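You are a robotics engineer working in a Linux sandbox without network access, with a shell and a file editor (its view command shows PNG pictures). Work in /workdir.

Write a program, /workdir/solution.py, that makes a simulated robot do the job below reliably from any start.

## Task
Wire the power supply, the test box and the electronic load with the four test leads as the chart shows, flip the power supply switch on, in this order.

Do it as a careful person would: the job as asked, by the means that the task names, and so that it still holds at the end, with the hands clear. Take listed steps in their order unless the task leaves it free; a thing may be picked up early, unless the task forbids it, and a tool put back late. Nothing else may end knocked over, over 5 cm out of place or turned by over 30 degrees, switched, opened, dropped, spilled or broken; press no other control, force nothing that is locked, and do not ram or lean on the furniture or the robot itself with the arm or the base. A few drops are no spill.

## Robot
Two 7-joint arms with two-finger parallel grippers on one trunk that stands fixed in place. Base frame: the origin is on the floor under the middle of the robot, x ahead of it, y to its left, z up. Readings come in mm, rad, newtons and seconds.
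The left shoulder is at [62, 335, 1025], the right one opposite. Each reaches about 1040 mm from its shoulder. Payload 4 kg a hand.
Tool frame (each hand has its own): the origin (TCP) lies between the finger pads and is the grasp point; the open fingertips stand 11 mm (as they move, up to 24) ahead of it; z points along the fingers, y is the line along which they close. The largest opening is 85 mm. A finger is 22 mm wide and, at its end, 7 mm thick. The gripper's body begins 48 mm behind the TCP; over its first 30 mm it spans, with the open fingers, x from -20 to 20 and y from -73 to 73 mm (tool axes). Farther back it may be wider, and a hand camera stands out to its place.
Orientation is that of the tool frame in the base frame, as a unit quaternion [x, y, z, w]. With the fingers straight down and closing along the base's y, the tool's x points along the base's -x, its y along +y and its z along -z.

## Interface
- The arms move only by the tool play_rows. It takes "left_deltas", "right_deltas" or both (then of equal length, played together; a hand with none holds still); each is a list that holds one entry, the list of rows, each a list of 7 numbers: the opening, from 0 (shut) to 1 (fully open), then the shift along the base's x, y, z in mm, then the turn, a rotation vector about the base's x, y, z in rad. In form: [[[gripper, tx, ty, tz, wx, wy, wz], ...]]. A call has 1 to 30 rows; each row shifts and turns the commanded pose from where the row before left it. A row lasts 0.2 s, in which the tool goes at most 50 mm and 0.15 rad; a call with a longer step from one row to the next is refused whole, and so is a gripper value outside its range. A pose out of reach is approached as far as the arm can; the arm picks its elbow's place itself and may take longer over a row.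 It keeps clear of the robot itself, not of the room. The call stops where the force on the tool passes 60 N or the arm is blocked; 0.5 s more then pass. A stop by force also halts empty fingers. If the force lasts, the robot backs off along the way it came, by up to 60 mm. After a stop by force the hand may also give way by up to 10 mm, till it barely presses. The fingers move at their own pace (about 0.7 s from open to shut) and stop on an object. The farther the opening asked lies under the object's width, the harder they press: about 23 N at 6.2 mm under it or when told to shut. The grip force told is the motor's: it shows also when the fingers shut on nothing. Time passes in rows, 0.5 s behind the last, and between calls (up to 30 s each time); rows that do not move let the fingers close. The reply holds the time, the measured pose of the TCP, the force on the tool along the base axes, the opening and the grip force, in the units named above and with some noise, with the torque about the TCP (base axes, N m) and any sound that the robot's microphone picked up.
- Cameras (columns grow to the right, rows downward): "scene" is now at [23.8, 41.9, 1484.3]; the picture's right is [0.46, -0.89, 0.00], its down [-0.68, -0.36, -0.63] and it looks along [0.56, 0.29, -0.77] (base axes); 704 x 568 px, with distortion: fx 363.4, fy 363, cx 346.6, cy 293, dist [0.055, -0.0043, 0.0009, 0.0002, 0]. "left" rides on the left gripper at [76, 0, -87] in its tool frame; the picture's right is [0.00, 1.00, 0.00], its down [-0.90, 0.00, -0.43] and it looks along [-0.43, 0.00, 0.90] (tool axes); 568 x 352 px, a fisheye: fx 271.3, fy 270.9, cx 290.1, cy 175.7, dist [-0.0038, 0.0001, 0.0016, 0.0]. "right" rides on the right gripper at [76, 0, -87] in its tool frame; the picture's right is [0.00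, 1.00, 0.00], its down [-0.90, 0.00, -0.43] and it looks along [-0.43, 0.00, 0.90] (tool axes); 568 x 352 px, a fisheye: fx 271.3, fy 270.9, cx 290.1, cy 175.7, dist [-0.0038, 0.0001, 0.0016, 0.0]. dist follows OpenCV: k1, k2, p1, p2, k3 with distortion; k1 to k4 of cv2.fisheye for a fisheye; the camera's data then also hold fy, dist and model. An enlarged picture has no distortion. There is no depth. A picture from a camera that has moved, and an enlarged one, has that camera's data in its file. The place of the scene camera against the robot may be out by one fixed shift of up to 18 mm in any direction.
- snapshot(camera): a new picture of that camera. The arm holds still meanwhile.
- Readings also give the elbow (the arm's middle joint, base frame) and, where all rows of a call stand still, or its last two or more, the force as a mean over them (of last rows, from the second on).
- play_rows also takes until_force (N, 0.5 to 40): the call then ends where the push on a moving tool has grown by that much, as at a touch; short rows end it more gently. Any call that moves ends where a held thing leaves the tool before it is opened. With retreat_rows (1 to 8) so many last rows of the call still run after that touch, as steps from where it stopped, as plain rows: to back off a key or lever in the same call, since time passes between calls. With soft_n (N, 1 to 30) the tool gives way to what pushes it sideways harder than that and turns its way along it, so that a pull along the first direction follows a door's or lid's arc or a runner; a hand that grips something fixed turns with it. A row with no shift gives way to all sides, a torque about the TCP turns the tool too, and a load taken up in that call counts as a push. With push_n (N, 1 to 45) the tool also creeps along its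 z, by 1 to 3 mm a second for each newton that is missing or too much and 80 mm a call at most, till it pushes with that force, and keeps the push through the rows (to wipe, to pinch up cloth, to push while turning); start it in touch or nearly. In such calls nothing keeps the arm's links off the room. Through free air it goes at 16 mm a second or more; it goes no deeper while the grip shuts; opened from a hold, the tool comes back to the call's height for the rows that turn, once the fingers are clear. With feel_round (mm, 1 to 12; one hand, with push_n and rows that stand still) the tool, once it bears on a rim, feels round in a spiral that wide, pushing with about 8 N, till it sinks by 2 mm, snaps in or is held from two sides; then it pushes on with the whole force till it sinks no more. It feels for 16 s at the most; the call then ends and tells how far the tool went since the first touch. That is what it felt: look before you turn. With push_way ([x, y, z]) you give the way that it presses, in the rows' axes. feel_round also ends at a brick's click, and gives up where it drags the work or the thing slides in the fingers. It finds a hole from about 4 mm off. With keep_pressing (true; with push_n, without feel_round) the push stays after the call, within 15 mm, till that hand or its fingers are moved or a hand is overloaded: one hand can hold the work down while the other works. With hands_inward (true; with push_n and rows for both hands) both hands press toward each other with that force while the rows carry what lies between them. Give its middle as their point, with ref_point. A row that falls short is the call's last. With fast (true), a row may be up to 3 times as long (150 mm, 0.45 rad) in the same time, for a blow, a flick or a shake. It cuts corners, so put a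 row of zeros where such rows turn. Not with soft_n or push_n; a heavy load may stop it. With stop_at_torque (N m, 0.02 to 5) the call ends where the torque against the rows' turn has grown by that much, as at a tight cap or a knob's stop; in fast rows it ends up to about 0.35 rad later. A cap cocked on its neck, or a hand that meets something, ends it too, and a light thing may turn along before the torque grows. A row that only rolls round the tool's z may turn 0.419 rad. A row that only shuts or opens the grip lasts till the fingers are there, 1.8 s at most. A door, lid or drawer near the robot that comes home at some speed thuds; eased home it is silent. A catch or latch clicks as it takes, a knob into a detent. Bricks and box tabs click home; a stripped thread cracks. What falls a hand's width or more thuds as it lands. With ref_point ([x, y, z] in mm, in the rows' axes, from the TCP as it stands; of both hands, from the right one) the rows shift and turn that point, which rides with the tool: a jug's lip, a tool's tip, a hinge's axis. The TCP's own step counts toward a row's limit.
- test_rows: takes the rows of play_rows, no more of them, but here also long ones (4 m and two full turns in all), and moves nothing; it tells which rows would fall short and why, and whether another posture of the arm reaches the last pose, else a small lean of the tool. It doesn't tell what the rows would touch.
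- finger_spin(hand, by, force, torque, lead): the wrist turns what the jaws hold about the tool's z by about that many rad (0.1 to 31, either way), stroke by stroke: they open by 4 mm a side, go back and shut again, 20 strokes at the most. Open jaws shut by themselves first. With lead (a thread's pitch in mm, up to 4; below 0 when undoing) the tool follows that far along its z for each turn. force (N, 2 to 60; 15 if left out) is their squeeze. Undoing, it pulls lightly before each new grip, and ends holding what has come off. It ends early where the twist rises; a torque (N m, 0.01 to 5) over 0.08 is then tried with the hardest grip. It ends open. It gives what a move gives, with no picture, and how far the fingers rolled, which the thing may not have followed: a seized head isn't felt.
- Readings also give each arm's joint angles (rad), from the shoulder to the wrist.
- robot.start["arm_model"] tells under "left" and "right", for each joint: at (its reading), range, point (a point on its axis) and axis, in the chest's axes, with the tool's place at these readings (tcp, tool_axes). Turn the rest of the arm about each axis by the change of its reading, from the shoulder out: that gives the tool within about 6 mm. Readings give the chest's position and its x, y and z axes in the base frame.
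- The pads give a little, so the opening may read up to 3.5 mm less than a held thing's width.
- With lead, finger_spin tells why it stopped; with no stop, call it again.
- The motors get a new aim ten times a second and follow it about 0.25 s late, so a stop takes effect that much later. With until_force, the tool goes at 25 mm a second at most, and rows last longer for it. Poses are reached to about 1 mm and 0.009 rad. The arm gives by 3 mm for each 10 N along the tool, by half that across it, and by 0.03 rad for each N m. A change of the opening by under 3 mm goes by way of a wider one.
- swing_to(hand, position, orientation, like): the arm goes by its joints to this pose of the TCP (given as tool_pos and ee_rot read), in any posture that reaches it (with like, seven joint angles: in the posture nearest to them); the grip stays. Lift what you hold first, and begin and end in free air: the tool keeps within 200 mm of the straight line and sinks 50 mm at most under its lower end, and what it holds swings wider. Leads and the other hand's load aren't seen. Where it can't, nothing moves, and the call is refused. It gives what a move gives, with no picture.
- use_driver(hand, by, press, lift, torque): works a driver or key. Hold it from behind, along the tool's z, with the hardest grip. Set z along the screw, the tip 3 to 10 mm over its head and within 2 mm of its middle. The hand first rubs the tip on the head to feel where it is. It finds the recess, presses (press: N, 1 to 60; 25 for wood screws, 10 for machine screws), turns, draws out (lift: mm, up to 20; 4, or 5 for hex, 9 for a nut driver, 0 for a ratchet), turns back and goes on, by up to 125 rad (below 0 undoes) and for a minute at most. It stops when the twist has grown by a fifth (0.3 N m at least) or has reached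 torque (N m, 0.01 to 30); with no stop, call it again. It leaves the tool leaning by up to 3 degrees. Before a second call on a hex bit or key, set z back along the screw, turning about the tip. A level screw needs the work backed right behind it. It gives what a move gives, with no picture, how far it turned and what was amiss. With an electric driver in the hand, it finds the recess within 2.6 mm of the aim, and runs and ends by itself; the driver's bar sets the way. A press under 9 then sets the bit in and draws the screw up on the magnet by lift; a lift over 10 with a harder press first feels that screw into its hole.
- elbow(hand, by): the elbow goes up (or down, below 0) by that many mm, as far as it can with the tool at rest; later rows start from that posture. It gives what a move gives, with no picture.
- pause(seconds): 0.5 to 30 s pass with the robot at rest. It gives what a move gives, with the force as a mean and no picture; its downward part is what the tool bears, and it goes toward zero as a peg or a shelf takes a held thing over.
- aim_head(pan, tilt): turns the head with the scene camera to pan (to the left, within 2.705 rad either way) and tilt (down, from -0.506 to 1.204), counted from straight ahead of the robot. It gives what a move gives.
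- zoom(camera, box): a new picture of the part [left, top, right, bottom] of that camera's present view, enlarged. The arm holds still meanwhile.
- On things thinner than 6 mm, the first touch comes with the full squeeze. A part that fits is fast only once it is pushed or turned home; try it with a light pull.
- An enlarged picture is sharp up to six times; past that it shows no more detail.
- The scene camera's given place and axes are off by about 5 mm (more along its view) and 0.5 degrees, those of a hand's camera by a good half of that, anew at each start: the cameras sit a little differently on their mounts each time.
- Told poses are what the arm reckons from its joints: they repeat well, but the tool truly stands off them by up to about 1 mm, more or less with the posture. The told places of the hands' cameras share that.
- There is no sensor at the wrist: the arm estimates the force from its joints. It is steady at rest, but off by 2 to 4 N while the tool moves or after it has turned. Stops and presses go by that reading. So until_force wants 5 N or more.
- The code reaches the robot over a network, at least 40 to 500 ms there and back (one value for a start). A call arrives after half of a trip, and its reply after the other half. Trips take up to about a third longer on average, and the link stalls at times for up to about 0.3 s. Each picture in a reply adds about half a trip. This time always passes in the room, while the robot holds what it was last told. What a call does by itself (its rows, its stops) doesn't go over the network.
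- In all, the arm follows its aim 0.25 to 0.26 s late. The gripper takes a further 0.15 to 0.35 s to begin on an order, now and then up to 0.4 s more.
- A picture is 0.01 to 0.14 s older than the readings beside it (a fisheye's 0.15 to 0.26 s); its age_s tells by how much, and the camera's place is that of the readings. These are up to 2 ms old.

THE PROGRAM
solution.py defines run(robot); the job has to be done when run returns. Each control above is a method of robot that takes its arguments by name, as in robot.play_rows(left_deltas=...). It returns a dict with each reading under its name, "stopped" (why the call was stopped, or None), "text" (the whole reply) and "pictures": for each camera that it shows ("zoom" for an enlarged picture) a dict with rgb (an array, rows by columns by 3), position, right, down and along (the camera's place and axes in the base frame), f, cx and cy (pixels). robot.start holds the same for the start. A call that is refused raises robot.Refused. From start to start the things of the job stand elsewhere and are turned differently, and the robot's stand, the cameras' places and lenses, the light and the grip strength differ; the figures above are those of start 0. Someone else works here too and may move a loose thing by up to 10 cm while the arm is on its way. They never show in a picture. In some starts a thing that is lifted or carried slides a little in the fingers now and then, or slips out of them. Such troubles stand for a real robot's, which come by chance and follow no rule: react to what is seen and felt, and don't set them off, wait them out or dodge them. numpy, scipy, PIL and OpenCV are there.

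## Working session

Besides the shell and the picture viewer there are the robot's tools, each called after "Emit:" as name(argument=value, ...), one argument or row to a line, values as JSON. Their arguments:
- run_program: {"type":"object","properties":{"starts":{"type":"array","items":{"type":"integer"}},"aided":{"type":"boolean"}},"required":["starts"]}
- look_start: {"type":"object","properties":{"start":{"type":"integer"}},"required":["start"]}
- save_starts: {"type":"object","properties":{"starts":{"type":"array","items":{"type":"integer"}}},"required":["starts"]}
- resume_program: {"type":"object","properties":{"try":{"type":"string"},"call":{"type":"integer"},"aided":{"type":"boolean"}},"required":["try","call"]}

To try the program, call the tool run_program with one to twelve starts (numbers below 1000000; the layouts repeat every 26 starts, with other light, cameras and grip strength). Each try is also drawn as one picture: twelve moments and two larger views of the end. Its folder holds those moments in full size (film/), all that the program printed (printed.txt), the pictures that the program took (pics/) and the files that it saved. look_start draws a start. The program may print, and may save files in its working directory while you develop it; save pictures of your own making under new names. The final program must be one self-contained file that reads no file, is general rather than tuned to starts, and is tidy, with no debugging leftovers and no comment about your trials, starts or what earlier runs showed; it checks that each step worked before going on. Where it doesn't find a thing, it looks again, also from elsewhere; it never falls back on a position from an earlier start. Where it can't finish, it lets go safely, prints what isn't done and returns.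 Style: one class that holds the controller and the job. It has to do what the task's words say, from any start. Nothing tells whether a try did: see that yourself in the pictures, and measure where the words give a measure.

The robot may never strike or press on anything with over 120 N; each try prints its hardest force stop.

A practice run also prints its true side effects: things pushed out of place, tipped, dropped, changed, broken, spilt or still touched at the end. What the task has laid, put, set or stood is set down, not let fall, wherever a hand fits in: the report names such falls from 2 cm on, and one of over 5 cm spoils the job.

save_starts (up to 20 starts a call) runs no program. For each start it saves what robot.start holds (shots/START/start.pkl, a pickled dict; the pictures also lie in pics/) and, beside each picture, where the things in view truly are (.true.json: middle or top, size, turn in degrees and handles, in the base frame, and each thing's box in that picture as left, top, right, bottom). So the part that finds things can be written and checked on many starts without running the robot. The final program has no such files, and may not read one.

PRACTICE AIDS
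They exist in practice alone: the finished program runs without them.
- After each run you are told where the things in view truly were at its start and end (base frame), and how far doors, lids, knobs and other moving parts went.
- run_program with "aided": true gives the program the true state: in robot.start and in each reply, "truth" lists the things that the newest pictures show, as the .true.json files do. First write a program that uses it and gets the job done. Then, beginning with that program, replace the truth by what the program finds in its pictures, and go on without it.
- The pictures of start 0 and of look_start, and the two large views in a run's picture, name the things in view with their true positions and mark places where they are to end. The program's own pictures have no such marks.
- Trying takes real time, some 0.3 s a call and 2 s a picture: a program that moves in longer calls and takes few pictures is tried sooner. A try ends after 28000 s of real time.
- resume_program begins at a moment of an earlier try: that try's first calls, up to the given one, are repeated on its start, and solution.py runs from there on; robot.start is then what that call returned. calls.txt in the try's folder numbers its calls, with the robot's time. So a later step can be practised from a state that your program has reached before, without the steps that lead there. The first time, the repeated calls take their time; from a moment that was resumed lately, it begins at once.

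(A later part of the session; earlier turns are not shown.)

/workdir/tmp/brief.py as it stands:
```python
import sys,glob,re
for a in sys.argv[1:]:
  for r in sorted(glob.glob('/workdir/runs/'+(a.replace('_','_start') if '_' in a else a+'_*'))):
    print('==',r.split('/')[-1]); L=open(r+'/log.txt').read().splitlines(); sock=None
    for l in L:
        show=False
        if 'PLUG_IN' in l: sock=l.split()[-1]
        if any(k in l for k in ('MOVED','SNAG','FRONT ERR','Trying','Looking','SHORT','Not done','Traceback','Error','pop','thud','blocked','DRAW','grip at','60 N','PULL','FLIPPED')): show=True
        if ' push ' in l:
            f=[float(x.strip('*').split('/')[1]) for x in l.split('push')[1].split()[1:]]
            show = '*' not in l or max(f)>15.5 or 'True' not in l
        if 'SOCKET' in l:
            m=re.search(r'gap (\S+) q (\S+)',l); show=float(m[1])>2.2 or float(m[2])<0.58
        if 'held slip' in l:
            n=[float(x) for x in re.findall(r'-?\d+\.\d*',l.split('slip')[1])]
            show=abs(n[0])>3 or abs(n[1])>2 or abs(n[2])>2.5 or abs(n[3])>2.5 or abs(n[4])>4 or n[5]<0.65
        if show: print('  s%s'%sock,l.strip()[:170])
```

Emit:
run_program(
  starts=[167775,164569,150,176,124,139,165,191,113,115,156026,162434],
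  aided=true,
)

```text
start 167775: the program ran to its end; ended at 487 s after 367 calls; force stops 0; side effects: none; picture: runs/032_start167775/film.png
truly, at the start (base frame, mm): black test lead middle [454.0, 120.0, 743.0]; black plug middle [559.0, 109.0, 746.0], turned -113.0 degrees; black plug middle [540.0, 49.0, 746.0], turned -113.0 degrees; red test lead middle [444.0, -61.0, 743.0]; red plug middle [549.0, -19.0, 746.0], turned -84.0 degrees; red plug middle [548.0, -82.0, 746.0], turned -84.0 degrees; blue test lead middle [442.0, -180.0, 743.0]; blue plug middle [546.0, -157.0, 746.0], turned -95.0 degrees; blue plug middle [545.0, -219.0, 746.0], turned -95.0 degrees; yellow test lead middle [380.0, -352.0, 743.0]; yellow plug middle [468.0, -284.0, 746.0], turned -68.0 degrees; yellow plug middle [486.0, -344.0, 746.0], turned -68.0 degrees; power supply switch middle [628.0, 121.0, 782.0], turned to -12.0 degrees (shut -12.0, open 12.0); burnt tip middle [565.0, 255.0, 783.0], turned -90.0 degrees; new tip middle [485.0, 255.0, 783.0], turned -90.0 degrees; electronic load middle [700.0, -322.0, 792.0], turned -90.0 degrees
truly, at the end (base frame, mm): black test lead middle [526.0, -10.0, 763.0]; black plug middle [619.0, 46.0, 782.0], turned -90.0 degrees; black plug middle [634.0, -70.0, 782.0], turned -93.0 degrees; red test lead middle [528.0, 17.0, 764.0]; red plug middle [619.0, 86.0, 782.0], turned -90.0 degrees; red plug middle [635.0, -36.0, 782.0], turned -92.0 degrees; blue test lead middle [523.0, -242.0, 762.0]; blue plug middle [628.0, -206.0, 782.0], turned -92.0 degrees; blue plug middle [619.0, -296.0, 782.0], turned -90.0 degrees; yellow test lead middle [528.0, -251.0, 766.0]; yellow plug middle [629.0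, -172.0, 782.0], turned -92.0 degrees; yellow plug middle [619.0, -336.0, 782.0], turned -90.0 degrees; power supply switch middle [628.0, 120.0, 782.0], turned to 12.0 degrees (shut -12.0, open 12.0); tip sleeve middle [440.0, 420.0, 760.0], turned -90.0 degrees; sleeve nut middle [440.0, 350.0, 747.0], turned -90.0 degrees; new tip middle [485.0, 255.0, 783.0], turned -90.0 degrees
truly, parts that move: power supply switch turns from -12 (shut) to 12 (open) degrees: -12 at the start, -12 to 12 on the way, 12 at the end
end [#367 t487 l] [0, 1, 2, 3, 6, 7, 8, 9] real 909

start 164569: the program ran to its end; ended at 506 s after 368 calls; force stops 0; side effects: none; picture: runs/032_start164569/film.png
truly, at the start (base frame, mm): black test lead middle [471.0, 156.0, 743.0]; black plug middle [576.0, 170.0, 746.0], turned -100.0 degrees; black plug middle [571.0, 108.0, 746.0], turned -100.0 degrees; red test lead middle [451.0, 58.0, 743.0]; red plug middle [563.0, 44.0, 746.0], turned -113.0 degrees; red plug middle [531.0, -10.0, 746.0], turned -113.0 degrees; blue test lead middle [402.0, -157.0, 743.0]; blue plug middle [486.0, -91.0, 746.0], turned -69.0 degrees; blue plug middle [512.0, -147.0, 746.0], turned -69.0 degrees; yellow test lead middle [463.0, -253.0, 743.0]; yellow plug middle [562.0, -200.0, 746.0], turned -77.0 degrees; yellow plug middle [569.0, -261.0, 746.0], turned -77.0 degrees; power supply switch middle [628.0, 171.0, 782.0], turned to -12.0 degrees (shut -12.0, open 12.0); new tip middle [485.0, 305.0, 783.0], turned -90.0 degrees; burnt tip middle [565.0, 305.0, 783.0], turned -90.0 degrees; tip stand middle [525.0, 305.0, 751.0], turned 0.0 degrees
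truly, at the end (base frame, mm): black test lead middle [523.0, 41.0, 762.0]; black plug middle [619.0, 96.0, 782.0], turned -90.0 degrees; black plug middle [625.0, -26.0, 782.0], turned -89.0 degrees; red test lead middle [525.0, 58.0, 763.0]; red plug middle [619.0, 136.0, 782.0], turned -90.0 degrees; red plug middle [624.0, 7.0, 782.0], turned -88.0 degrees; blue test lead middle [523.0, -202.0, 762.0]; blue plug middle [628.0, -162.0, 782.0], turned -89.0 degrees; blue plug middle [619.0, -246.0, 782.0], turned -90.0 degrees; yellow test lead middle [527.0, -208.0, 764.0]; yellow plug middle [628.0, -128.0, 782.0], turned -89.0 degrees; yellow plug middle [619.0, -286.0, 782.0], turned -90.0 degrees; power supply switch middle [628.0, 170.0, 782.0], turned to 12.0 degrees (shut -12.0, open 12.0); tip sleeve middle [440.0, 470.0, 760.0], turned -90.0 degrees; sleeve nut middle [440.0, 400.0, 747.0], turned -90.0 degrees; new tip middle [485.0, 305.0, 783.0], turned -90.0 degrees
truly, parts that move: power supply switch turns from -12 (shut) to 12 (open) degrees: -12 at the start, -12 to 12 on the way, 12 at the end
end [#368 t506 l] [0, 1, 2, 3, 6, 7, 8, 9] real 925

start 150: the program ran to its end; ended at 645 s after 378 calls; force stops 0; side effects: none; picture: runs/032_start150/film.png
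truly, at the start (base frame, mm): black test lead middle [514.0, 214.0, 744.0]; black plug middle [618.0, 241.0, 746.0], turned -92.0 degrees; black plug middle [618.0, 181.0, 746.0], turned -90.0 degrees; red test lead middle [526.0, 145.0, 744.0]; red plug middle [638.0, 129.0, 746.0], turned -112.0 degrees; red plug middle [605.0, 75.0, 746.0], turned -115.0 degrees; blue test lead middle [469.0, -115.0, 743.0]; blue plug middle [558.0, -56.0, 746.0], turned -74.0 degrees; blue plug middle [579.0, -114.0, 746.0], turned -74.0 degrees; yellow test lead middle [440.0, -260.0, 743.0]; yellow plug middle [525.0, -187.0, 746.0], turned -65.0 degrees; yellow plug middle [545.0, -246.0, 746.0], turned -65.0 degrees; power supply switch middle [690.0, 227.0, 782.0], turned to -12.0 degrees (shut -12.0, open 12.0); new tip middle [535.0, 355.0, 783.0], turned -90.0 degrees; burnt tip middle [615.0, 355.0, 783.0], turned -90.0 degrees; tip stand middle [575.0, 355.0, 751.0], turned 0.0 degrees
truly, at the end (base frame, mm): black test lead middle [579.0, 91.0, 765.0]; black plug middle [688.0, 152.0, 782.0], turned -85.0 degrees; black plug middle [669.0, 26.0, 782.0], turned -90.0 degrees; red test lead middle [563.0, 82.0, 767.0]; red plug middle [624.0, 117.0, 755.0], turned 128.0 degrees; red plug middle [669.0, 60.0, 782.0], turned 90.0 degrees; blue test lead middle [469.0, -115.0, 743.0]; blue plug middle [558.0, -56.0, 746.0], turned -74.0 degrees; blue plug middle [579.0, -114.0, 746.0], turned -74.0 degrees; yellow test lead middle [440.0, -260.0, 743.0]; yellow plug middle [525.0, -187.0, 746.0], turned -65.0 degrees; yellow plug middle [545.0, -246.0, 746.0], turned -65.0 degrees; power supply switch middle [690.0, 227.0, 782.0], turned to -12.0 degrees (shut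 -12.0, open 12.0); new tip middle [535.0, 355.0, 783.0], turned -90.0 degrees; sleeve nut middle [490.0, 450.0, 747.0], turned -90.0 degrees; tip sleeve middle [490.0, 520.0, 760.0], turned -90.0 degrees
truly, parts that move: power supply switch turns from -12 (shut) to 12 (open) degrees: -12 at the start, -12 to -12 on the way, -12 at the end
Looking again: the red plug does not lie free where it was seen.
Trying again: the plug sits badly in the fingers.
Trying again: the plug sits badly in the fingers.
Trying again: the plug sits badly in the fingers.
Trying again: the plug sits badly in the fingers.
Trying again: the plug sits badly in the fingers.
Trying again: the plug sits badly in the fingers.
Not done: the plug sits badly in the fingers. The supply is not switched on. Sockets without their plug: supply +, box B+, box B-, load -, load +.
end [#378 t645 l] [1, 2, 3] real 1213

start 176: the program ran to its end; ended at 653 s after 395 calls; force stops 0; side effects: none; picture: runs/032_start176/film.png
truly, at the start (base frame, mm): black test lead middle [514.0, 214.0, 744.0]; black plug middle [619.0, 241.0, 746.0], turned -92.0 degrees; black plug middle [618.0, 180.0, 746.0], turned -90.0 degrees; red test lead middle [526.0, 145.0, 744.0]; red plug middle [638.0, 128.0, 746.0], turned -112.0 degrees; red plug middle [605.0, 75.0, 746.0], turned -115.0 degrees; blue test lead middle [469.0, -115.0, 743.0]; blue plug middle [558.0, -56.0, 746.0], turned -74.0 degrees; blue plug middle [579.0, -115.0, 746.0], turned -74.0 degrees; yellow test lead middle [440.0, -261.0, 743.0]; yellow plug middle [525.0, -187.0, 746.0], turned -65.0 degrees; yellow plug middle [545.0, -246.0, 746.0], turned -65.0 degrees; power supply switch middle [690.0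, 227.0, 782.0], turned to -12.0 degrees (shut -12.0, open 12.0); new tip middle [535.0, 355.0, 783.0], turned -90.0 degrees; burnt tip middle [615.0, 355.0, 783.0], turned -90.0 degrees; tip stand middle [575.0, 355.0, 751.0], turned 0.0 degrees
truly, at the end (base frame, mm): black test lead middle [580.0, 95.0, 763.0]; black plug middle [688.0, 152.0, 782.0], turned -85.0 degrees; black plug middle [669.0, 26.0, 782.0], turned -90.0 degrees; red test lead middle [596.0, 134.0, 768.0]; red plug middle [684.0, 191.0, 782.0], turned 95.0 degrees; red plug middle [669.0, 60.0, 782.0], turned 90.0 degrees; blue test lead middle [568.0, -156.0, 762.0]; blue plug middle [669.0, -110.0, 782.0], turned -90.0 degrees; blue plug middle [669.0, -196.0, 782.0], turned -90.0 degrees; yellow test lead middle [573.0, -156.0, 763.0]; yellow plug middle [669.0, -76.0, 782.0], turned -90.0 degrees; yellow plug middle [669.0, -236.0, 782.0], turned -90.0 degrees; power supply switch middle [690.0, 226.0, 782.0], turned to 12.0 degrees (shut -12.0, open 12.0); new tip middle [535.0, 355.0, 783.0], turned -90.0 degrees; sleeve nut middle [490.0, 450.0, 747.0], turned -90.0 degrees; tip sleeve middle [490.0, 520.0, 760.0], turned -90.0 degrees
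truly, parts that move: power supply switch turns from -12 (shut) to 12 (open) degrees: -12 at the start, -12 to 12 on the way, 12 at the end
end [#395 t652 l] [0, 1, 2, 3, 6, 7, 8, 9] real 1141

start 124: the program ran to its end; ended at 740 s after 420 calls; force stops 0; side effects: none; picture: runs/032_start124/film.png
truly, at the start (base frame, mm): black test lead middle [514.0, 214.0, 744.0]; black plug middle [619.0, 241.0, 746.0], turned -92.0 degrees; black plug middle [618.0, 180.0, 746.0], turned -90.0 degrees; red test lead middle [526.0, 145.0, 744.0]; red plug middle [638.0, 128.0, 746.0], turned -112.0 degrees; red plug middle [605.0, 75.0, 746.0], turned -115.0 degrees; blue test lead middle [469.0, -115.0, 743.0]; blue plug middle [558.0, -56.0, 746.0], turned -74.0 degrees; blue plug middle [579.0, -115.0, 746.0], turned -74.0 degrees; yellow test lead middle [440.0, -261.0, 743.0]; yellow plug middle [525.0, -187.0, 746.0], turned -65.0 degrees; yellow plug middle [545.0, -246.0, 746.0], turned -65.0 degrees; power supply switch middle [690.0, 227.0, 782.0], turned to -12.0 degrees (shut -12.0, open 12.0); new tip middle [535.0, 355.0, 783.0], turned -90.0 degrees; burnt tip middle [615.0, 355.0, 783.0], turned -90.0 degrees; tip stand middle [575.0, 355.0, 751.0], turned 0.0 degrees
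truly, at the end (base frame, mm): black test lead middle [580.0, 100.0, 765.0]; black plug middle [688.0, 152.0, 782.0], turned -85.0 degrees; black plug middle [669.0, 26.0, 782.0], turned -90.0 degrees; red test lead middle [593.0, 137.0, 769.0]; red plug middle [684.0, 191.0, 782.0], turned 95.0 degrees; red plug middle [668.0, 60.0, 782.0], turned 90.0 degrees; blue test lead middle [568.0, -156.0, 762.0]; blue plug middle [669.0, -110.0, 782.0], turned -90.0 degrees; blue plug middle [669.0, -196.0, 782.0], turned -90.0 degrees; yellow test lead middle [573.0, -156.0, 763.0]; yellow plug middle [669.0, -76.0, 782.0], turned -90.0 degrees; yellow plug middle [669.0, -236.0, 782.0], turned -90.0 degrees; power supply switch middle [690.0, 226.0, 782.0], turned to 12.0 degrees (shut -12.0, open 12.0); new tip middle [535.0, 355.0, 783.0], turned -90.0 degrees; sleeve nut middle [490.0, 450.0, 747.0], turned -90.0 degrees; tip sleeve middle [490.0, 520.0, 760.0], turned -90.0 degrees
truly, parts that move: power supply switch turns from -12 (shut) to 12 (open) degrees: -12 at the start, -12 to 12 on the way, 12 at the end
end [#420 t739 l] [0, 1, 2, 3, 6, 7, 8, 9] real 1292

start 139: the program ran to its end; ended at 796 s after 467 calls; force stops 0; side effects: none; picture: runs/032_start139/film.png
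truly, at the start (base frame, mm): black test lead middle [493.0, 147.0, 744.0]; black plug middle [591.0, 192.0, 746.0], turned -81.0 degrees; black plug middle [602.0, 132.0, 747.0], turned -83.0 degrees; red test lead middle [502.0, 84.0, 744.0]; red plug middle [609.0, 45.0, 746.0], turned -124.0 degrees; red plug middle [565.0, 1.0, 746.0], turned -126.0 degrees; blue test lead middle [478.0, -86.0, 743.0]; blue plug middle [577.0, -46.0, 746.0], turned -85.0 degrees; blue plug middle [586.0, -108.0, 746.0], turned -85.0 degrees; yellow test lead middle [406.0, -198.0, 742.0]; yellow plug middle [507.0, -151.0, 746.0], turned -81.0 degrees; yellow plug middle [511.0, -213.0, 746.0], turned -81.0 degrees; power supply switch middle [676.0, 217.0, 782.0], turned to -12.0 degrees (shut -12.0, open 12.0); new tip middle [535.0, 355.0, 783.0], turned -90.0 degrees; burnt tip middle [615.0, 355.0, 783.0], turned -90.0 degrees; tip stand middle [575.0, 355.0, 751.0], turned 0.0 degrees
truly, at the end (base frame, mm): black test lead middle [565.0, 83.0, 765.0]; black plug middle [669.0, 143.0, 782.0], turned -89.0 degrees; black plug middle [662.0, 22.0, 782.0], turned -88.0 degrees; red test lead middle [569.0, 110.0, 760.0]; red plug middle [668.0, 183.0, 782.0], turned -89.0 degrees; red plug middle [661.0, 56.0, 782.0], turned -88.0 degrees; blue test lead middle [578.0, -163.0, 764.0]; blue plug middle [668.0, -114.0, 782.0], turned -87.0 degrees; blue plug middle [689.0, -194.0, 782.0], turned -91.0 degrees; yellow test lead middle [581.0, -165.0, 762.0]; yellow plug middle [667.0, -80.0, 782.0], turned -87.0 degrees; yellow plug middle [689.0, -234.0, 782.0], turned -91.0 degrees; power supply switch middle [676.0, 217.0, 782.0], turned to 12.0 degrees (shut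 -12.0, open 12.0); sleeve nut middle [490.0, 450.0, 747.0], turned -90.0 degrees; tip sleeve middle [490.0, 520.0, 760.0], turned -90.0 degrees; new tip middle [535.0, 355.0, 783.0], turned -90.0 degrees
truly, parts that move: power supply switch turns from -12 (shut) to 12 (open) degrees: -12 at the start, -12 to 12 on the way, 12 at the end
end [#467 t796 l] [0, 1, 2, 3, 6, 7, 8, 9] real 1344

start 165: the program ran to its end; ended at 783 s after 459 calls; force stops 0; side effects: none; picture: runs/032_start165/film.png
truly, at the start (base frame, mm): black test lead middle [493.0, 147.0, 744.0]; black plug middle [591.0, 192.0, 746.0], turned -81.0 degrees; black plug middle [602.0, 132.0, 747.0], turned -83.0 degrees; red test lead middle [502.0, 84.0, 744.0]; red plug middle [609.0, 45.0, 746.0], turned -124.0 degrees; red plug middle [565.0, 1.0, 746.0], turned -126.0 degrees; blue test lead middle [478.0, -86.0, 743.0]; blue plug middle [577.0, -46.0, 746.0], turned -85.0 degrees; blue plug middle [586.0, -108.0, 746.0], turned -85.0 degrees; yellow test lead middle [406.0, -198.0, 742.0]; yellow plug middle [507.0, -151.0, 746.0], turned -81.0 degrees; yellow plug middle [511.0, -213.0, 746.0], turned -81.0 degrees; power supply switch middle [676.0, 217.0, 782.0], turned to -12.0 degrees (shut -12.0, open 12.0); new tip middle [535.0, 355.0, 783.0], turned -90.0 degrees; burnt tip middle [615.0, 355.0, 783.0], turned -90.0 degrees; tip stand middle [575.0, 355.0, 751.0], turned 0.0 degrees
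truly, at the end (base frame, mm): black test lead middle [565.0, 82.0, 765.0]; black plug middle [668.0, 143.0, 782.0], turned -89.0 degrees; black plug middle [662.0, 22.0, 782.0], turned -88.0 degrees; red test lead middle [568.0, 114.0, 760.0]; red plug middle [668.0, 183.0, 782.0], turned -89.0 degrees; red plug middle [661.0, 56.0, 782.0], turned -88.0 degrees; blue test lead middle [578.0, -163.0, 764.0]; blue plug middle [668.0, -114.0, 782.0], turned -87.0 degrees; blue plug middle [689.0, -194.0, 782.0], turned -91.0 degrees; yellow test lead middle [581.0, -164.0, 762.0]; yellow plug middle [667.0, -80.0, 782.0], turned -87.0 degrees; yellow plug middle [688.0, -234.0, 782.0], turned -91.0 degrees; power supply switch middle [676.0, 217.0, 782.0], turned to 12.0 degrees (shut -12.0, open 12.0); sleeve nut middle [490.0, 450.0, 747.0], turned -90.0 degrees; tip sleeve middle [490.0, 520.0, 760.0], turned -90.0 degrees; new tip middle [535.0, 355.0, 783.0], turned -90.0 degrees
truly, parts that move: power supply switch turns from -12 (shut) to 12 (open) degrees: -12 at the start, -12 to 12 on the way, 12 at the end
Looking again: the black plug does not lie free where it was seen.
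end [#459 t783 l] [0, 1, 2, 3, 6, 7, 8, 9] real 1296

start 191: the program ran to its end; ended at 684 s after 457 calls; force stops 0; side effects: none; picture: runs/032_start191/film.png
truly, at the start (base frame, mm): black test lead middle [493.0, 147.0, 744.0]; black plug middle [591.0, 191.0, 746.0], turned -81.0 degrees; black plug middle [602.0, 132.0, 747.0], turned -83.0 degrees; red test lead middle [502.0, 84.0, 744.0]; red plug middle [609.0, 45.0, 746.0], turned -124.0 degrees; red plug middle [565.0, 1.0, 746.0], turned -126.0 degrees; blue test lead middle [478.0, -86.0, 743.0]; blue plug middle [577.0, -47.0, 746.0], turned -85.0 degrees; blue plug middle [586.0, -108.0, 746.0], turned -85.0 degrees; yellow test lead middle [406.0, -198.0, 742.0]; yellow plug middle [507.0, -151.0, 746.0], turned -81.0 degrees; yellow plug middle [511.0, -213.0, 746.0], turned -81.0 degrees; power supply switch middle [676.0, 217.0, 782.0], turned to -12.0 degrees (shut -12.0, open 12.0); new tip middle [535.0, 355.0, 783.0], turned -90.0 degrees; burnt tip middle [615.0, 355.0, 783.0], turned -90.0 degrees; tip stand middle [575.0, 355.0, 751.0], turned 0.0 degrees
truly, at the end (base frame, mm): black test lead middle [565.0, 84.0, 765.0]; black plug middle [669.0, 143.0, 782.0], turned -89.0 degrees; black plug middle [662.0, 21.0, 782.0], turned -87.0 degrees; red test lead middle [568.0, 112.0, 760.0]; red plug middle [668.0, 183.0, 782.0], turned -89.0 degrees; red plug middle [661.0, 55.0, 782.0], turned -88.0 degrees; blue test lead middle [577.0, -163.0, 764.0]; blue plug middle [668.0, -114.0, 782.0], turned -88.0 degrees; blue plug middle [689.0, -195.0, 782.0], turned -91.0 degrees; yellow test lead middle [581.0, -164.0, 762.0]; yellow plug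 middle [667.0, -80.0, 782.0], turned -87.0 degrees; yellow plug middle [688.0, -235.0, 782.0], turned -91.0 degrees; power supply switch middle [676.0, 216.0, 782.0], turned to 12.0 degrees (shut -12.0, open 12.0); sleeve nut middle [490.0, 450.0, 747.0], turned -90.0 degrees; tip sleeve middle [490.0, 520.0, 760.0], turned -90.0 degrees; new tip middle [535.0, 355.0, 783.0], turned -90.0 degrees
truly, parts that move: power supply switch turns from -12 (shut) to 12 (open) degrees: -12 at the start, -12 to 12 on the way, 12 at the end
Looking again: the black plug does not lie free where it was seen.
end [#457 t684 l] [0, 1, 2, 3, 6, 7, 8, 9] real 1216

start 113: the program ran to its end; ended at 738 s after 469 calls; force stops 0; side effects: none; picture: runs/032_start113/film.png
truly, at the start (base frame, mm): black test lead middle [493.0, 147.0, 744.0]; black plug middle [591.0, 192.0, 746.0], turned -81.0 degrees; black plug middle [602.0, 132.0, 747.0], turned -83.0 degrees; red test lead middle [502.0, 84.0, 744.0]; red plug middle [609.0, 45.0, 746.0], turned -124.0 degrees; red plug middle [565.0, 1.0, 746.0], turned -126.0 degrees; blue test lead middle [478.0, -86.0, 743.0]; blue plug middle [577.0, -46.0, 746.0], turned -85.0 degrees; blue plug middle [586.0, -108.0, 746.0], turned -85.0 degrees; yellow test lead middle [406.0, -198.0, 742.0]; yellow plug middle [507.0, -151.0, 746.0], turned -81.0 degrees; yellow plug middle [511.0, -213.0, 746.0], turned -81.0 degrees; power supply switch middle [676.0, 217.0, 782.0], turned to -12.0 degrees (shut -12.0, open 12.0); new tip middle [535.0, 355.0, 783.0], turned -90.0 degrees; burnt tip middle [615.0, 355.0, 783.0], turned -90.0 degrees; tip stand middle [575.0, 355.0, 751.0], turned 0.0 degrees
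truly, at the end (base frame, mm): black test lead middle [568.0, 78.0, 774.0]; black plug middle [668.0, 143.0, 782.0], turned 91.0 degrees; black plug middle [662.0, 22.0, 782.0], turned -88.0 degrees; red test lead middle [569.0, 114.0, 758.0]; red plug middle [668.0, 183.0, 782.0], turned -89.0 degrees; red plug middle [661.0, 56.0, 782.0], turned -88.0 degrees; blue test lead middle [578.0, -163.0, 764.0]; blue plug middle [668.0, -114.0, 782.0], turned -87.0 degrees; blue plug middle [689.0, -194.0, 782.0], turned -91.0 degrees; yellow test lead middle [581.0, -164.0, 762.0]; yellow plug middle [667.0, -80.0, 782.0], turned -87.0 degrees; yellow plug middle [688.0, -234.0, 782.0], turned -91.0 degrees; power supply switch middle [676.0, 217.0, 782.0], turned to 12.0 degrees (shut -12.0, open 12.0); sleeve nut middle [490.0, 450.0, 747.0], turned -90.0 degrees; tip sleeve middle [490.0, 520.0, 760.0], turned -90.0 degrees; new tip middle [535.0, 355.0, 783.0], turned -90.0 degrees
truly, parts that move: power supply switch turns from -12 (shut) to 12 (open) degrees: -12 at the start, -12 to 12 on the way, 12 at the end
end [#469 t738 l] [0, 1, 2, 3, 6, 7, 8, 9] real 1284

start 115: the program ran to its end; ended at 593 s after 367 calls; force stops 0; side effects: none; picture: runs/032_start115/film.png
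truly, at the start (base frame, mm): black test lead middle [463.0, 214.0, 743.0]; black plug middle [565.0, 243.0, 746.0], turned -91.0 degrees; black plug middle [570.0, 181.0, 746.0], turned -91.0 degrees; red test lead middle [459.0, 49.0, 743.0]; red plug middle [571.0, 54.0, 746.0], turned -103.0 degrees; red plug middle [549.0, -4.0, 746.0], turned -103.0 degrees; blue test lead middle [366.0, -65.0, 742.0]; blue plug middle [468.0, -33.0, 746.0], turned -90.0 degrees; blue plug middle [472.0, -95.0, 746.0], turned -90.0 degrees; yellow test lead middle [432.0, -301.0, 743.0]; yellow plug middle [503.0, -214.0, 746.0], turned -55.0 degrees; yellow plug middle [533.0, -268.0, 746.0], turned -55.0 degrees; power supply switch middle [628.0, 221.0, 782.0], turned to -12.0 degrees (shut -12.0, open 12.0); new tip middle [485.0, 355.0, 783.0], turned -90.0 degrees; burnt tip middle [565.0, 355.0, 783.0], turned -90.0 degrees; tip stand middle [525.0, 355.0, 751.0], turned 0.0 degrees
truly, at the end (base frame, mm): black test lead middle [521.0, 100.0, 763.0]; black plug middle [619.0, 146.0, 782.0], turned -90.0 degrees; black plug middle [619.0, 26.0, 782.0], turned -90.0 degrees; red test lead middle [520.0, 114.0, 764.0]; red plug middle [619.0, 186.0, 782.0], turned -90.0 degrees; red plug middle [619.0, 60.0, 782.0], turned -90.0 degrees; blue test lead middle [525.0, -161.0, 763.0]; blue plug middle [619.0, -110.0, 782.0], turned -90.0 degrees; blue plug middle [632.0, -202.0, 782.0], turned -89.0 degrees; yellow test lead middle [531.0, -166.0, 763.0]; yellow plug middle [619.0, -76.0, 782.0], turned -89.0 degrees; yellow plug middle [633.0, -242.0, 782.0], turned -89.0 degrees; power supply switch middle [628.0, 220.0, 782.0], turned to 12.0 degrees (shut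 -12.0, open 12.0); new tip middle [485.0, 355.0, 783.0], turned -90.0 degrees; sleeve nut middle [440.0, 450.0, 747.0], turned -90.0 degrees; tip sleeve middle [440.0, 520.0, 760.0], turned -90.0 degrees
truly, parts that move: power supply switch turns from -12 (shut) to 12 (open) degrees: -12 at the start, -12 to 12 on the way, 12 at the end
end [#367 t593 l] [0, 1, 2, 3, 6, 7, 8, 9] real 1016

start 156026: the program ran to its end; ended at 549 s after 391 calls; force stops 0; side effects: none; picture: runs/032_start156026/film.png
truly, at the start (base frame, mm): black test lead middle [412.0, 473.0, 743.0]; black plug middle [423.0, 579.0, 746.0], turned -23.0 degrees; black plug middle [482.0, 560.0, 746.0], turned -23.0 degrees; red test lead middle [452.0, 348.0, 744.0]; red plug middle [496.0, 449.0, 746.0], turned -35.0 degrees; red plug middle [542.0, 407.0, 746.0], turned -42.0 degrees; blue test lead middle [475.0, 292.0, 744.0]; blue plug middle [557.0, 359.0, 747.0], turned -68.0 degrees; blue plug middle [586.0, 302.0, 746.0], turned -69.0 degrees; yellow test lead middle [686.0, 175.0, 743.0]; yellow plug middle [710.0, 284.0, 746.0], turned -28.0 degrees; yellow plug middle [762.0, 249.0, 746.0], turned -28.0 degrees; power supply switch middle [473.0, 649.0, 782.0], turned to -12.0 degrees (shut -12.0, open 12.0); new tip middle [269.0, 629.0, 783.0], turned -45.0 degrees; burnt tip middle [325.0, 686.0, 783.0], turned -45.0 degrees; power supply middle [559.0, 664.0, 792.0], turned -46.0 degrees
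truly, at the end (base frame, mm): black test lead middle [481.0, 476.0, 766.0]; black plug middle [518.0, 589.0, 782.0], turned -46.0 degrees; black plug middle [596.0, 491.0, 782.0], turned -45.0 degrees; red test lead middle [530.0, 487.0, 778.0]; red plug middle [491.0, 617.0, 782.0], turned -44.0 degrees; red plug middle [572.0, 515.0, 782.0], turned -44.0 degrees; blue test lead middle [640.0, 370.0, 772.0]; blue plug middle [692.0, 395.0, 782.0], turned -46.0 degrees; blue plug middle [754.0, 337.0, 782.0], turned -48.0 degrees; yellow test lead middle [657.0, 295.0, 765.0]; yellow plug middle [668.0, 419.0, 782.0], turned -45.0 degrees; yellow plug middle [782.0, 308.0, 782.0], turned -47.0 degrees; power supply switch middle [474.0, 649.0, 782.0], turned to 12.0 degrees (shut -12.0, open 12.0); new tip middle [269.0, 629.0, 783.0], turned -45.0 degrees; burnt tip middle [325.0, 686.0, 783.0], turned -45.0 degrees; sleeve nut middle [170.0, 665.0, 747.0], turned -45.0 degrees
truly, parts that move: power supply switch turns from -12 (shut) to 12 (open) degrees: -12 at the start, -12 to 12 on the way, 12 at the end
end [#389 t549 l] [0, 1, 2, 3, 6, 7, 8, 9] real 1132

start 162434: the program ran to its end; ended at 623 s after 394 calls; force stops 0; side effects: none; picture: runs/032_start162434/film.png
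truly, at the start (base frame, mm): black test lead middle [457.0, 146.0, 743.0]; black plug middle [562.0, 155.0, 746.0], turned -102.0 degrees; black plug middle [555.0, 93.0, 746.0], turned -102.0 degrees; red test lead middle [521.0, 56.0, 743.0]; red plug middle [631.0, 78.0, 746.0], turned -94.0 degrees; red plug middle [619.0, 17.0, 746.0], turned -94.0 degrees; blue test lead middle [471.0, -46.0, 743.0]; blue plug middle [578.0, -53.0, 746.0], turned -111.0 degrees; blue plug middle [559.0, -113.0, 746.0], turned -111.0 degrees; yellow test lead middle [499.0, -229.0, 743.0]; yellow plug middle [600.0, -182.0, 746.0], turned -81.0 degrees; yellow plug middle [604.0, -245.0, 746.0], turned -81.0 degrees; power supply switch middle [675.0, 219.0, 782.0], turned to -12.0 degrees (shut -12.0, open 12.0); new tip middle [535.0, 355.0, 783.0], turned -90.0 degrees; burnt tip middle [615.0, 355.0, 783.0], turned -90.0 degrees; tip stand middle [575.0, 355.0, 751.0], turned 0.0 degrees
truly, at the end (base frame, mm): black test lead middle [569.0, 96.0, 763.0]; black plug middle [667.0, 145.0, 782.0], turned -90.0 degrees; black plug middle [669.0, 26.0, 782.0], turned -90.0 degrees; red test lead middle [569.0, 111.0, 765.0]; red plug middle [667.0, 185.0, 782.0], turned -89.0 degrees; red plug middle [669.0, 60.0, 782.0], turned -90.0 degrees; blue test lead middle [568.0, -149.0, 762.0]; blue plug middle [669.0, -110.0, 782.0], turned -90.0 degrees; blue plug middle [669.0, -196.0, 782.0], turned -90.0 degrees; yellow test lead middle [572.0, -159.0, 766.0]; yellow plug middle [669.0, -76.0, 782.0], turned -89.0 degrees; yellow plug middle [669.0, -236.0, 782.0], turned -90.0 degrees; power supply switch middle [675.0, 218.0, 782.0], turned to 12.0 degrees (shut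 -12.0, open 12.0); new tip middle [535.0, 355.0, 783.0], turned -90.0 degrees; sleeve nut middle [490.0, 450.0, 747.0], turned -90.0 degrees; tip sleeve middle [490.0, 520.0, 760.0], turned -90.0 degrees
truly, parts that move: power supply switch turns from -12 (shut) to 12 (open) degrees: -12 at the start, -12 to 12 on the way, 12 at the end
end [#394 t623 l] [0, 1, 2, 3, 6, 7, 8, 9] real 1059
```

```bash
cd /workdir && ls && ls src tmp | head -100 && wc -l src/* && python3 tmp/brief.py 032 | head -200
```

```text
__pycache__
build.sh
pics
runs
shots
solution.py
src
start0
tmp
src:
dev.py
p0_head.py
p1_plug.py
p2_job.py

tmp:
a.png
ab.py
b.png
base.py
bk.py
bk2.py
blk.py
brief.py
c.png
cases.pkl
cat.py
clut.py
crowd.py
dbg.py
disp.py
drag.py
e1.py
e2.py
e3.py
e4.py
e5.py
e6.py
e7.py
e8.py
e9.py
ed.py
exp_snag.py
exp_solution.py
exp_swing.py
f1.py
f2.py
f3.py
f4.py
f5.py
f6.py
f7.py
f8.py
final_v6.py
fp.py
g1.py
g10.py
g11.py
g12.py
g13.py
g14.py
g2.py
g3.py
g4.py
g5.py
g6.py
g7.py
g8.py
g9.py
gaps.py
geo.py
held.py
kin.py
last.py
last.sh
lay.py
m0.png
m1.png
m2.png
maps
maps.pkl
maps.py
mont.py
pairs.pkl
pairs.py
plan.py
plan_a.txt
plan_b.txt
plan_c.txt
plan_d.txt
push.py
res_closed.pkl
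res_new.pkl
res_old.pkl
rod.py
rod2.py
rod3.py
rod4.py
rod5.py
rod6.py
see.py
seq.py
show.py
sight.py
sol_015.py
src_v1
src_v2
src_v3
src_v4
  192 src/dev.py
  327 src/p0_head.py
  252 src/p1_plug.py
  705 src/p2_job.py
 1476 total
== 032_start113
  sNone [#9 t21 l] FLIPPED [-1.2  0.4 -1.5  1.8  0.4  1.3  2.8] [-1.9  0.5 -2.   2.1 -2.6 -1.  -0.3]
  s2 [#93 t134 l] DRAW black [630.5 148.4]
  s2 grip at 147 yaw 15 shift [-41.1 -22.1   0. ] turn -9
  s2 [#110 t167 l] DRAW black [581.3 163.9]
  s2 grip at 106 yaw 15 shift [ 13.8 -48.7   0. ] turn 2
  s2 [#127 t201 l] DRAW black [562.3 159. ]
  s2 grip at 109 yaw 20 shift [-27.3 -70.8   0. ] turn -48
  s1 [#176 t278 l] DRAW black [462.9  62.6]
  s1 grip at 147 yaw 77 shift [11.3 71.6  0. ] turn -2
  s1 [#193 t325 l] SNAG 4
  s1 [#196 t330 l] DRAW black [513.9 155.3]
  s1 grip at 52 yaw 32 shift [-4.7 72.3  0. ] turn 66
  s3 [#227 t390 l] held slip [-1.1  0.4 -0.5] yaw,pitch [ -0.1 -15.1] q 0.67 err [-0.   1.6 -3.6] tilt 75
  s3 [#258 t440 r] FLIPPED [-1.3  0.5 -1.6  1.8  0.5  1.4  2.8] [-1.8  0.5 -2.   2.1 -2.6 -1.  -0.3]
  s9 [#338 t550 r] DRAW blue [ 596.4 -107.9]
  s9 grip at 67 yaw 2 shift [-71.2  19.3   0. ] turn 3
  s8 [#376 t614 r] push True 4.7/5 1.2/5* -0.2/7* -0.3/12* -0.2/16* -0.3/5*
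  s7 FRONT ERR load [-2.2  1.4  0. ] -0.1
  s7 FRONT ERR box [-0.5 -0.7  0. ] -0.0
  s7 FRONT ERR supply [-1.5 -0.8  0. ] -0.1
== 032_start115
  sNone [#9 t24 l] FLIPPED [-1.   0.2 -1.   1.8  0.2  1.3  3.1] [-1.9  0.5 -2.   2.1 -2.6 -1.  -0.3]
  s2 [#169 t284 r] FLIPPED [-1.3  0.5 -1.6  1.8  0.5  1.4  2.8] [-1.9  0.5 -2.   2.  -2.6 -1.  -0.3]
  s7 FRONT ERR load [-1.1  1.3  0. ] -0.2
  s7 FRONT ERR box [ 1.9 -0.3  0. ] 0.1
  s7 FRONT ERR supply [ 0.4 -0.5  0. ] -0.5
== 032_start124
  sNone [#9 t24 l] FLIPPED [-1.5  0.5 -1.5  1.8  0.5  1.4  3.1] [-1.9  0.5 -2.   2.1 -2.6 -1.  -0.3]
  s2 [#73 t129 l] held slip [ 0.2 -0.4  1.8] yaw,pitch [0.1 4.5] q 0.77 err [-22.3   0.5   0.6] tilt 94
  s1 [#122 t209 l] DRAW red [657.7 116.7]
  s1 grip at 162 yaw -29 shift [-24.   -7.9   0. ] turn 46
  s1 [#139 t246 l] DRAW red [662.7  90. ]
  s1 grip at 158 yaw -2 shift [-32.2 -31.8   0. ] turn -27
  s1 [#159 t296 l] SNAG 7
  s0 [#176 t323 l] held slip [-1.3 -0.2 -0.5] yaw,pitch [ -0.1 -16.2] q 0.65 err [-22.1  -0.8  -3.5] tilt 73
  s0 [#207 t382 r] FLIPPED [-1.3  0.3 -1.3  1.8  0.3  1.3  3.1] [-1.9  0.5 -2.   2.  -2.6 -1.  -0.3]
  s9 [#287 t514 r] DRAW blue [ 589.4 -112.8]
  s9 grip at 99 yaw 20 shift [ -0.1 -24.    0. ] turn -14
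  s7 FRONT ERR load [0.9 1.1 0. ] 0.1
  s7 FRONT ERR box [-0.5  0.   0. ] 0.3
  s7 FRONT ERR supply [-0.7 -0.3  0. ] -0.1
== 032_start139
  sNone [#9 t22 l] FLIPPED [-1.2  0.3 -1.3  1.8  0.3  1.3  3. ] [-1.9  0.5 -2.   2.1 -2.6 -1.  -0.3]
  s2 [#93 t149 l] DRAW black [634.6 147.5]
  s2 grip at 151 yaw 12 shift [-41.4 -30.1   0. ] turn -6
  s2 [#110 t186 l] DRAW black [581.  163.8]
  s2 grip at 107 yaw 17 shift [ 21.8 -49.    0. ] turn -0
  s2 [#127 t222 l] DRAW black [570.2 149.8]
  s2 grip at 115 yaw 18 shift [-42.1 -46.1   0. ] turn -58
  s2 [#144 t260 l] DRAW black [567.9  37.1]
  s2 grip at 108 yaw -31 shift [-33.4 -30.5   0. ] turn 3
  s2 [#161 t298 l] DRAW black [552.6 159.6]
  s2 grip at 134 yaw 18 shift [-72.3  -4.7   0. ] turn -1
  s3 [#254 t462 r] FLIPPED [-1.3  0.5 -1.5  1.8  0.5  1.4  2.8] [-1.8  0.5 -2.   2.  -2.6 -1.  -0.3]
  s9 [#335 t585 r] DRAW blue [ 596.2 -108.2]
  s9 grip at 63 yaw 4 shift [-71.2  19.3   0. ] turn 2
  s7 FRONT ERR load [-0.6  0.5  0. ] 0.1
  s7 FRONT ERR box [-0.4 -1.3  0. ] -0.1
  s7 FRONT ERR supply [-1.2 -1.1  0. ] -0.4
== 032_start150
  sNone [#9 t22 l] FLIPPED [-1.4  0.5 -1.6  1.8  0.6  1.4  2.8] [-1.9  0.5 -2.   2.1 -2.6 -1.  -0.3]
  s3 Looking again: the red plug does not lie free where it was seen.
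  s1 [#94 t156 l] push True 4.4/-1 4.3/7 3.4/9 1.0/10 0.1/9* -0.7/10* -0.7/17* -0.7/-2*
  s2 [#130 t210 l] DRAW red [654.6 116.6]
  s2 grip at 153 yaw 9 shift [-31.9  -8.4   0. ] turn -61
  s0 [#161 t268 l] held slip [-1.2  0.9 -0.3] yaw,pitch [ -0.4 -20.7] q 0.65 err [-24.4   0.   -4.3] tilt 68
  s0 Trying again: the plug sits badly in the fingers.
  s0 [#170 t291 l] SOCKET 0 gap -2.0 q 0.42 true [ 0.9 40.8  1. ] 90
  s0 [#196 t328 l] held slip [ 4.8  0.7 -3.8] yaw,pitch [ -0.1 -21.4] q 0.60 err [-30.5   1.3  -8.7] tilt 64
  s0 Trying again: the plug sits badly in the fingers.
  s0 [#205 t350 l] SOCKET 0 gap -2.0 q 0.43 true [ 1.  40.6  1. ] 90
  s0 [#231 t386 l] held slip [1.1 0.8 5.8] yaw,pitch [ -0.7 -15.5] q 0.51 err [-27.5   0.4   0.5] tilt 62
  s0 Trying again: the plug sits badly in the fingers.
  s0 [#240 t409 l] SOCKET 0 gap -2.0 q 0.41 true [ 0.8 40.7  1. ] 90
  s0 [#266 t446 l] held slip [-1.   0.5  6.8] yaw,pitch [ -0.9 -17.1] q 0.52 err [-25.7   1.2   0. ] tilt 63
  s0 Trying again: the plug sits badly in the fingers.
  s0 [#275 t468 l] SOCKET 0 gap -2.0 q 0.43 true [ 0.8 40.8  1. ] 90
  s0 [#301 t504 l] held slip [-1.4  0.6 -0.3] yaw,pitch [  0.2 -20.3] q 0.49 err [-25.8   0.2  -6.9] tilt 61
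  s0 Trying again: the plug sits badly in the fingers.
  s0 [#310 t526 l] SOCKET 0 gap -2.0 q 0.43 true [ 1.2 40.8  1. ] 90
  s0 [#336 t563 l] held slip [-1.1  0.8 -1.2] yaw,pitch [ -0.1 -21. ] q 0.51 err [-25.3   0.3  -6.9] tilt 60
  s0 Trying again: the plug sits badly in the fingers.
  s0 [#345 t585 l] SOCKET 0 gap -2.0 q 0.41 true [ 0.9 40.8  1. ] 90
  s0 [#371 t622 l] held slip [ 2.   0.8 -2.6] yaw,pitch [ -0.3 -20.5] q 0.50 err [-29.5  -0.1  -9.5] tilt 60
  s0 Not done: the plug sits badly in the fingers. The supply is not switched on. Sockets without their plug: supply +, box B+, box B-, load -, load +.
== 032_start156026
  sNone [#11 t20 l] FLIPPED [-0.3  0.1  0.6  1.8 -0.1  1.3 -2.2] [-2.4  0.4 -1.8  2.  -2.6 -1.  -0.3]
  s1 [#139 t193 l] held slip [ 1.2  2.5 -0.5] yaw,pitch [0.9 0.6] q 0.72 err [-0.8  3.7 -1.6] tilt 90
  s1 [#152 t223 l] FLIPPED [-0.5  0.5  0.2  2.  -0.9  0.4 -2.4] [-2.6  0.6 -2.   2.  -2.5 -1.1 -0.4]
  s9 [#281 t392 l] DRAW blue [606.3 376.6]
  s9 grip at 78 yaw -62 shift [-56.7 -45.1   0. ] turn 102
  s9 [#304 t444 l] SNAG 10
  s7 [#321 t467 l] held slip [-0.2  1.3 -0.5] yaw,pitch [  0.1 -17.1] q 0.70 err [-1.5  5.4 -4.3] tilt 73
  s7 FRONT ERR load [-1.4  0.2  0. ] -0.1
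  s7 FRONT ERR box [-2.4 -2.3  0. ] 0.1
  s7 FRONT ERR supply [-2.2 -1.4  0. ] 0.1
== 032_start162434
  sNone [#9 t22 l] FLIPPED [-1.1  0.3 -1.2  1.8  0.3  1.3  3. ] [-1.9  0.5 -2.   2.1 -2.6 -1.  -0.3]
  s2 [#122 t190 l] DRAW black [566.1  74. ]
  s2 grip at 109 yaw -74 shift [16. 16.  0.] turn 11
  s2 [#139 t226 l] DRAW black [563.   72.9]
  s2 grip at 51 yaw -60 shift [40.  8.  0.] turn 43
  s3 [#200 t338 r] FLIPPED [-1.3  0.5 -1.5  1.8  0.5  1.4  2.9] [-1.9  0.5 -2.   2.  -2.6 -1.  -0.3]
  s8 FRONT ERR load [-1.5 -0.1  0. ] 0.2
  s8 FRONT ERR box [ 1.4 -0.4  0. ] -0.3
  s8 FRONT ERR supply [-1.5 -0.4  0. ] 0.2
== 032_start164569
  sNone [#9 t20 l] FLIPPED [-1.1  0.3 -1.2  1.8  0.3  1.3  2.9] [-1.9  0.5 -2.   2.1 -2.6 -1.  -0.3]
  s0 [#169 t244 r] FLIPPED [-1.3  0.5 -1.6  1.8  0.5  1.4  2.8] [-1.8  0.5 -2.   2.1 -2.6 -1.  -0.3]
  s6 FRONT ERR load [-0.1 -0.   0. ] -0.3
  s6 FRONT ERR box [0.4 0.5 0. ] 0.0
  s6 FRONT ERR supply [-1.3 -0.1  0. ] 0.5
== 032_start165
  sNone [#9 t21 l] FLIPPED [-1.3  0.3 -1.3  1.8  0.3  1.3  3.1] [-1.9  0.5 -2.   2.  -2.6 -1.  -0.3]
  s2 Looking again: the black plug does not lie free where it was seen.
  s2 [#103 t165 l] DRAW black [633.4 143.8]
  s2 grip at 149 yaw 12 shift [-41.  -30.8   0. ] turn -7
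  s2 [#120 t202 l] DRAW black [581.4 167.2]
  s2 grip at 111 yaw 20 shift [ -51.1 -102.5    0. ] turn -26
  s2 [#138 t243 l] DRAW black [545.3 165.1]
  s2 grip at 111 yaw 24 shift [-25.2 -39.3   0. ] turn 27
  s2 [#155 t280 l] DRAW black [505.2 142.2]
  s2 grip at 99 yaw 38 shift [ -9.9 -63.7   0. ] turn 25
  s3 [#247 t447 r] FLIPPED [-1.3  0.5 -1.6  1.8  0.5  1.4  2.8] [-1.8  0.5 -2.   2.1 -2.6 -1.  -0.3]
  s9 [#326 t568 r] DRAW blue [ 596.1 -106.3]
  s9 grip at 67 yaw 3 shift [-71.5  18.2   0. ] turn 3
  s7 FRONT ERR load [0.  0.5 0. ] 0.1
  s7 FRONT ERR box [ 0.1 -0.6  0. ] 0.0
  s7 FRONT ERR supply [-0.7  0.   0. ] -1.2
== 032_start167775
  sNone [#9 t20 l] FLIPPED [-1.   0.2 -1.   1.8  0.2  1.3  3.1] [-1.8  0.5 -2.   2.  -2.6 -1.  -0.3]
  s0 [#168 t234 r] FLIPPED [-1.4  0.6 -1.7  1.8  0.6  1.5  2.7] [-1.9  0.5 -2.   2.1 -2.6 -1.  -0.3]
  s8 FRONT ERR load [-1.3  0.5  0. ] -0.2
  s8 FRONT ERR box [ 0.5 -0.2  0. ] 0.1
  s8 FRONT ERR supply [-0.9  0.2  0. ] -0.2
== 032_start176
  sNone [#9 t23 l] FLIPPED [-0.8  0.2 -0.9  1.8  0.1  1.3  3. ] [-1.9  0.5 -2.   2.1 -2.6 -1.  -0.3]
  s1 [#121 t199 l] DRAW red [657.2 115. ]
  s1 grip at 163 yaw -42 shift [-24.   -0.2   0. ] turn -55
  s0 [#152 t259 l] held slip [-0.7  0.5 -1. ] yaw,pitch [  0.1 -17.2] q 0.67 err [-22.7  -0.4  -4.9] tilt 72
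  s0 [#182 t314 r] FLIPPED [-1.3  0.6 -1.6  1.8  0.6  1.4  2.8] [-1.9  0.5 -2.   2.  -2.6 -1.  -0.3]
  s9 [#262 t438 r] DRAW blue [ 589.1 -111.3]
  s9 grip at 99 yaw 22 shift [  0.2 -24.    0. ] turn -17
  s7 FRONT ERR load [-1.3 -0.   0. ] -0.2
  s7 FRONT ERR box [0.2 0.8 0. ] 0.1
  s7 FRONT ERR supply [-1.1 -0.3  0. ] -0.5
== 032_start191
  sNone [#9 t22 l] FLIPPED [-1.   0.2 -1.   1.8  0.2  1.3  3.1] [-1.9  0.5 -2.   2.1 -2.6 -1.  -0.3]
  s2 Looking again: the black plug does not lie free where it was seen.
  s2 [#103 t148 l] DRAW black [632.3 145.6]
  s2 grip at 150 yaw 13 shift [-49.2 -21.5   0. ] turn -7
  s2 [#120 t181 l] DRAW black [577.9 164.7]
  s2 grip at 103 yaw 15 shift [-52.5 -85.4   0. ] turn -33
  s2 [#138 t219 l] DRAW black [537.5  52.5]
  s2 grip at 103 yaw -25 shift [-10.  -39.5   0. ] turn -4
  s2 [#155 t251 l] DRAW black [545.4 171.8]
  s2 grip at 126 yaw 18 shift [-64.7 -12.7   0. ] turn -1
  s3 [#245 t393 r] FLIPPED [-1.3  0.5 -1.6  1.8  0.5  1.4  2.7] [-1.8  0.5 -2.   2.1 -2.6 -1.  -0.3]
  s9 [#324 t498 r] DRAW blue [ 596.4 -107.4]
  s9 grip at 67 yaw 3 shift [-71.1  19.7   0. ] turn 2
  s7 FRONT ERR load [-0.4  0.5  0. ] 0.1
  s7 FRONT ERR box [-0.6 -1.   0. ] 0.0
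  s7 FRONT ERR supply [-1.6 -1.3  0. ] 0.2
```

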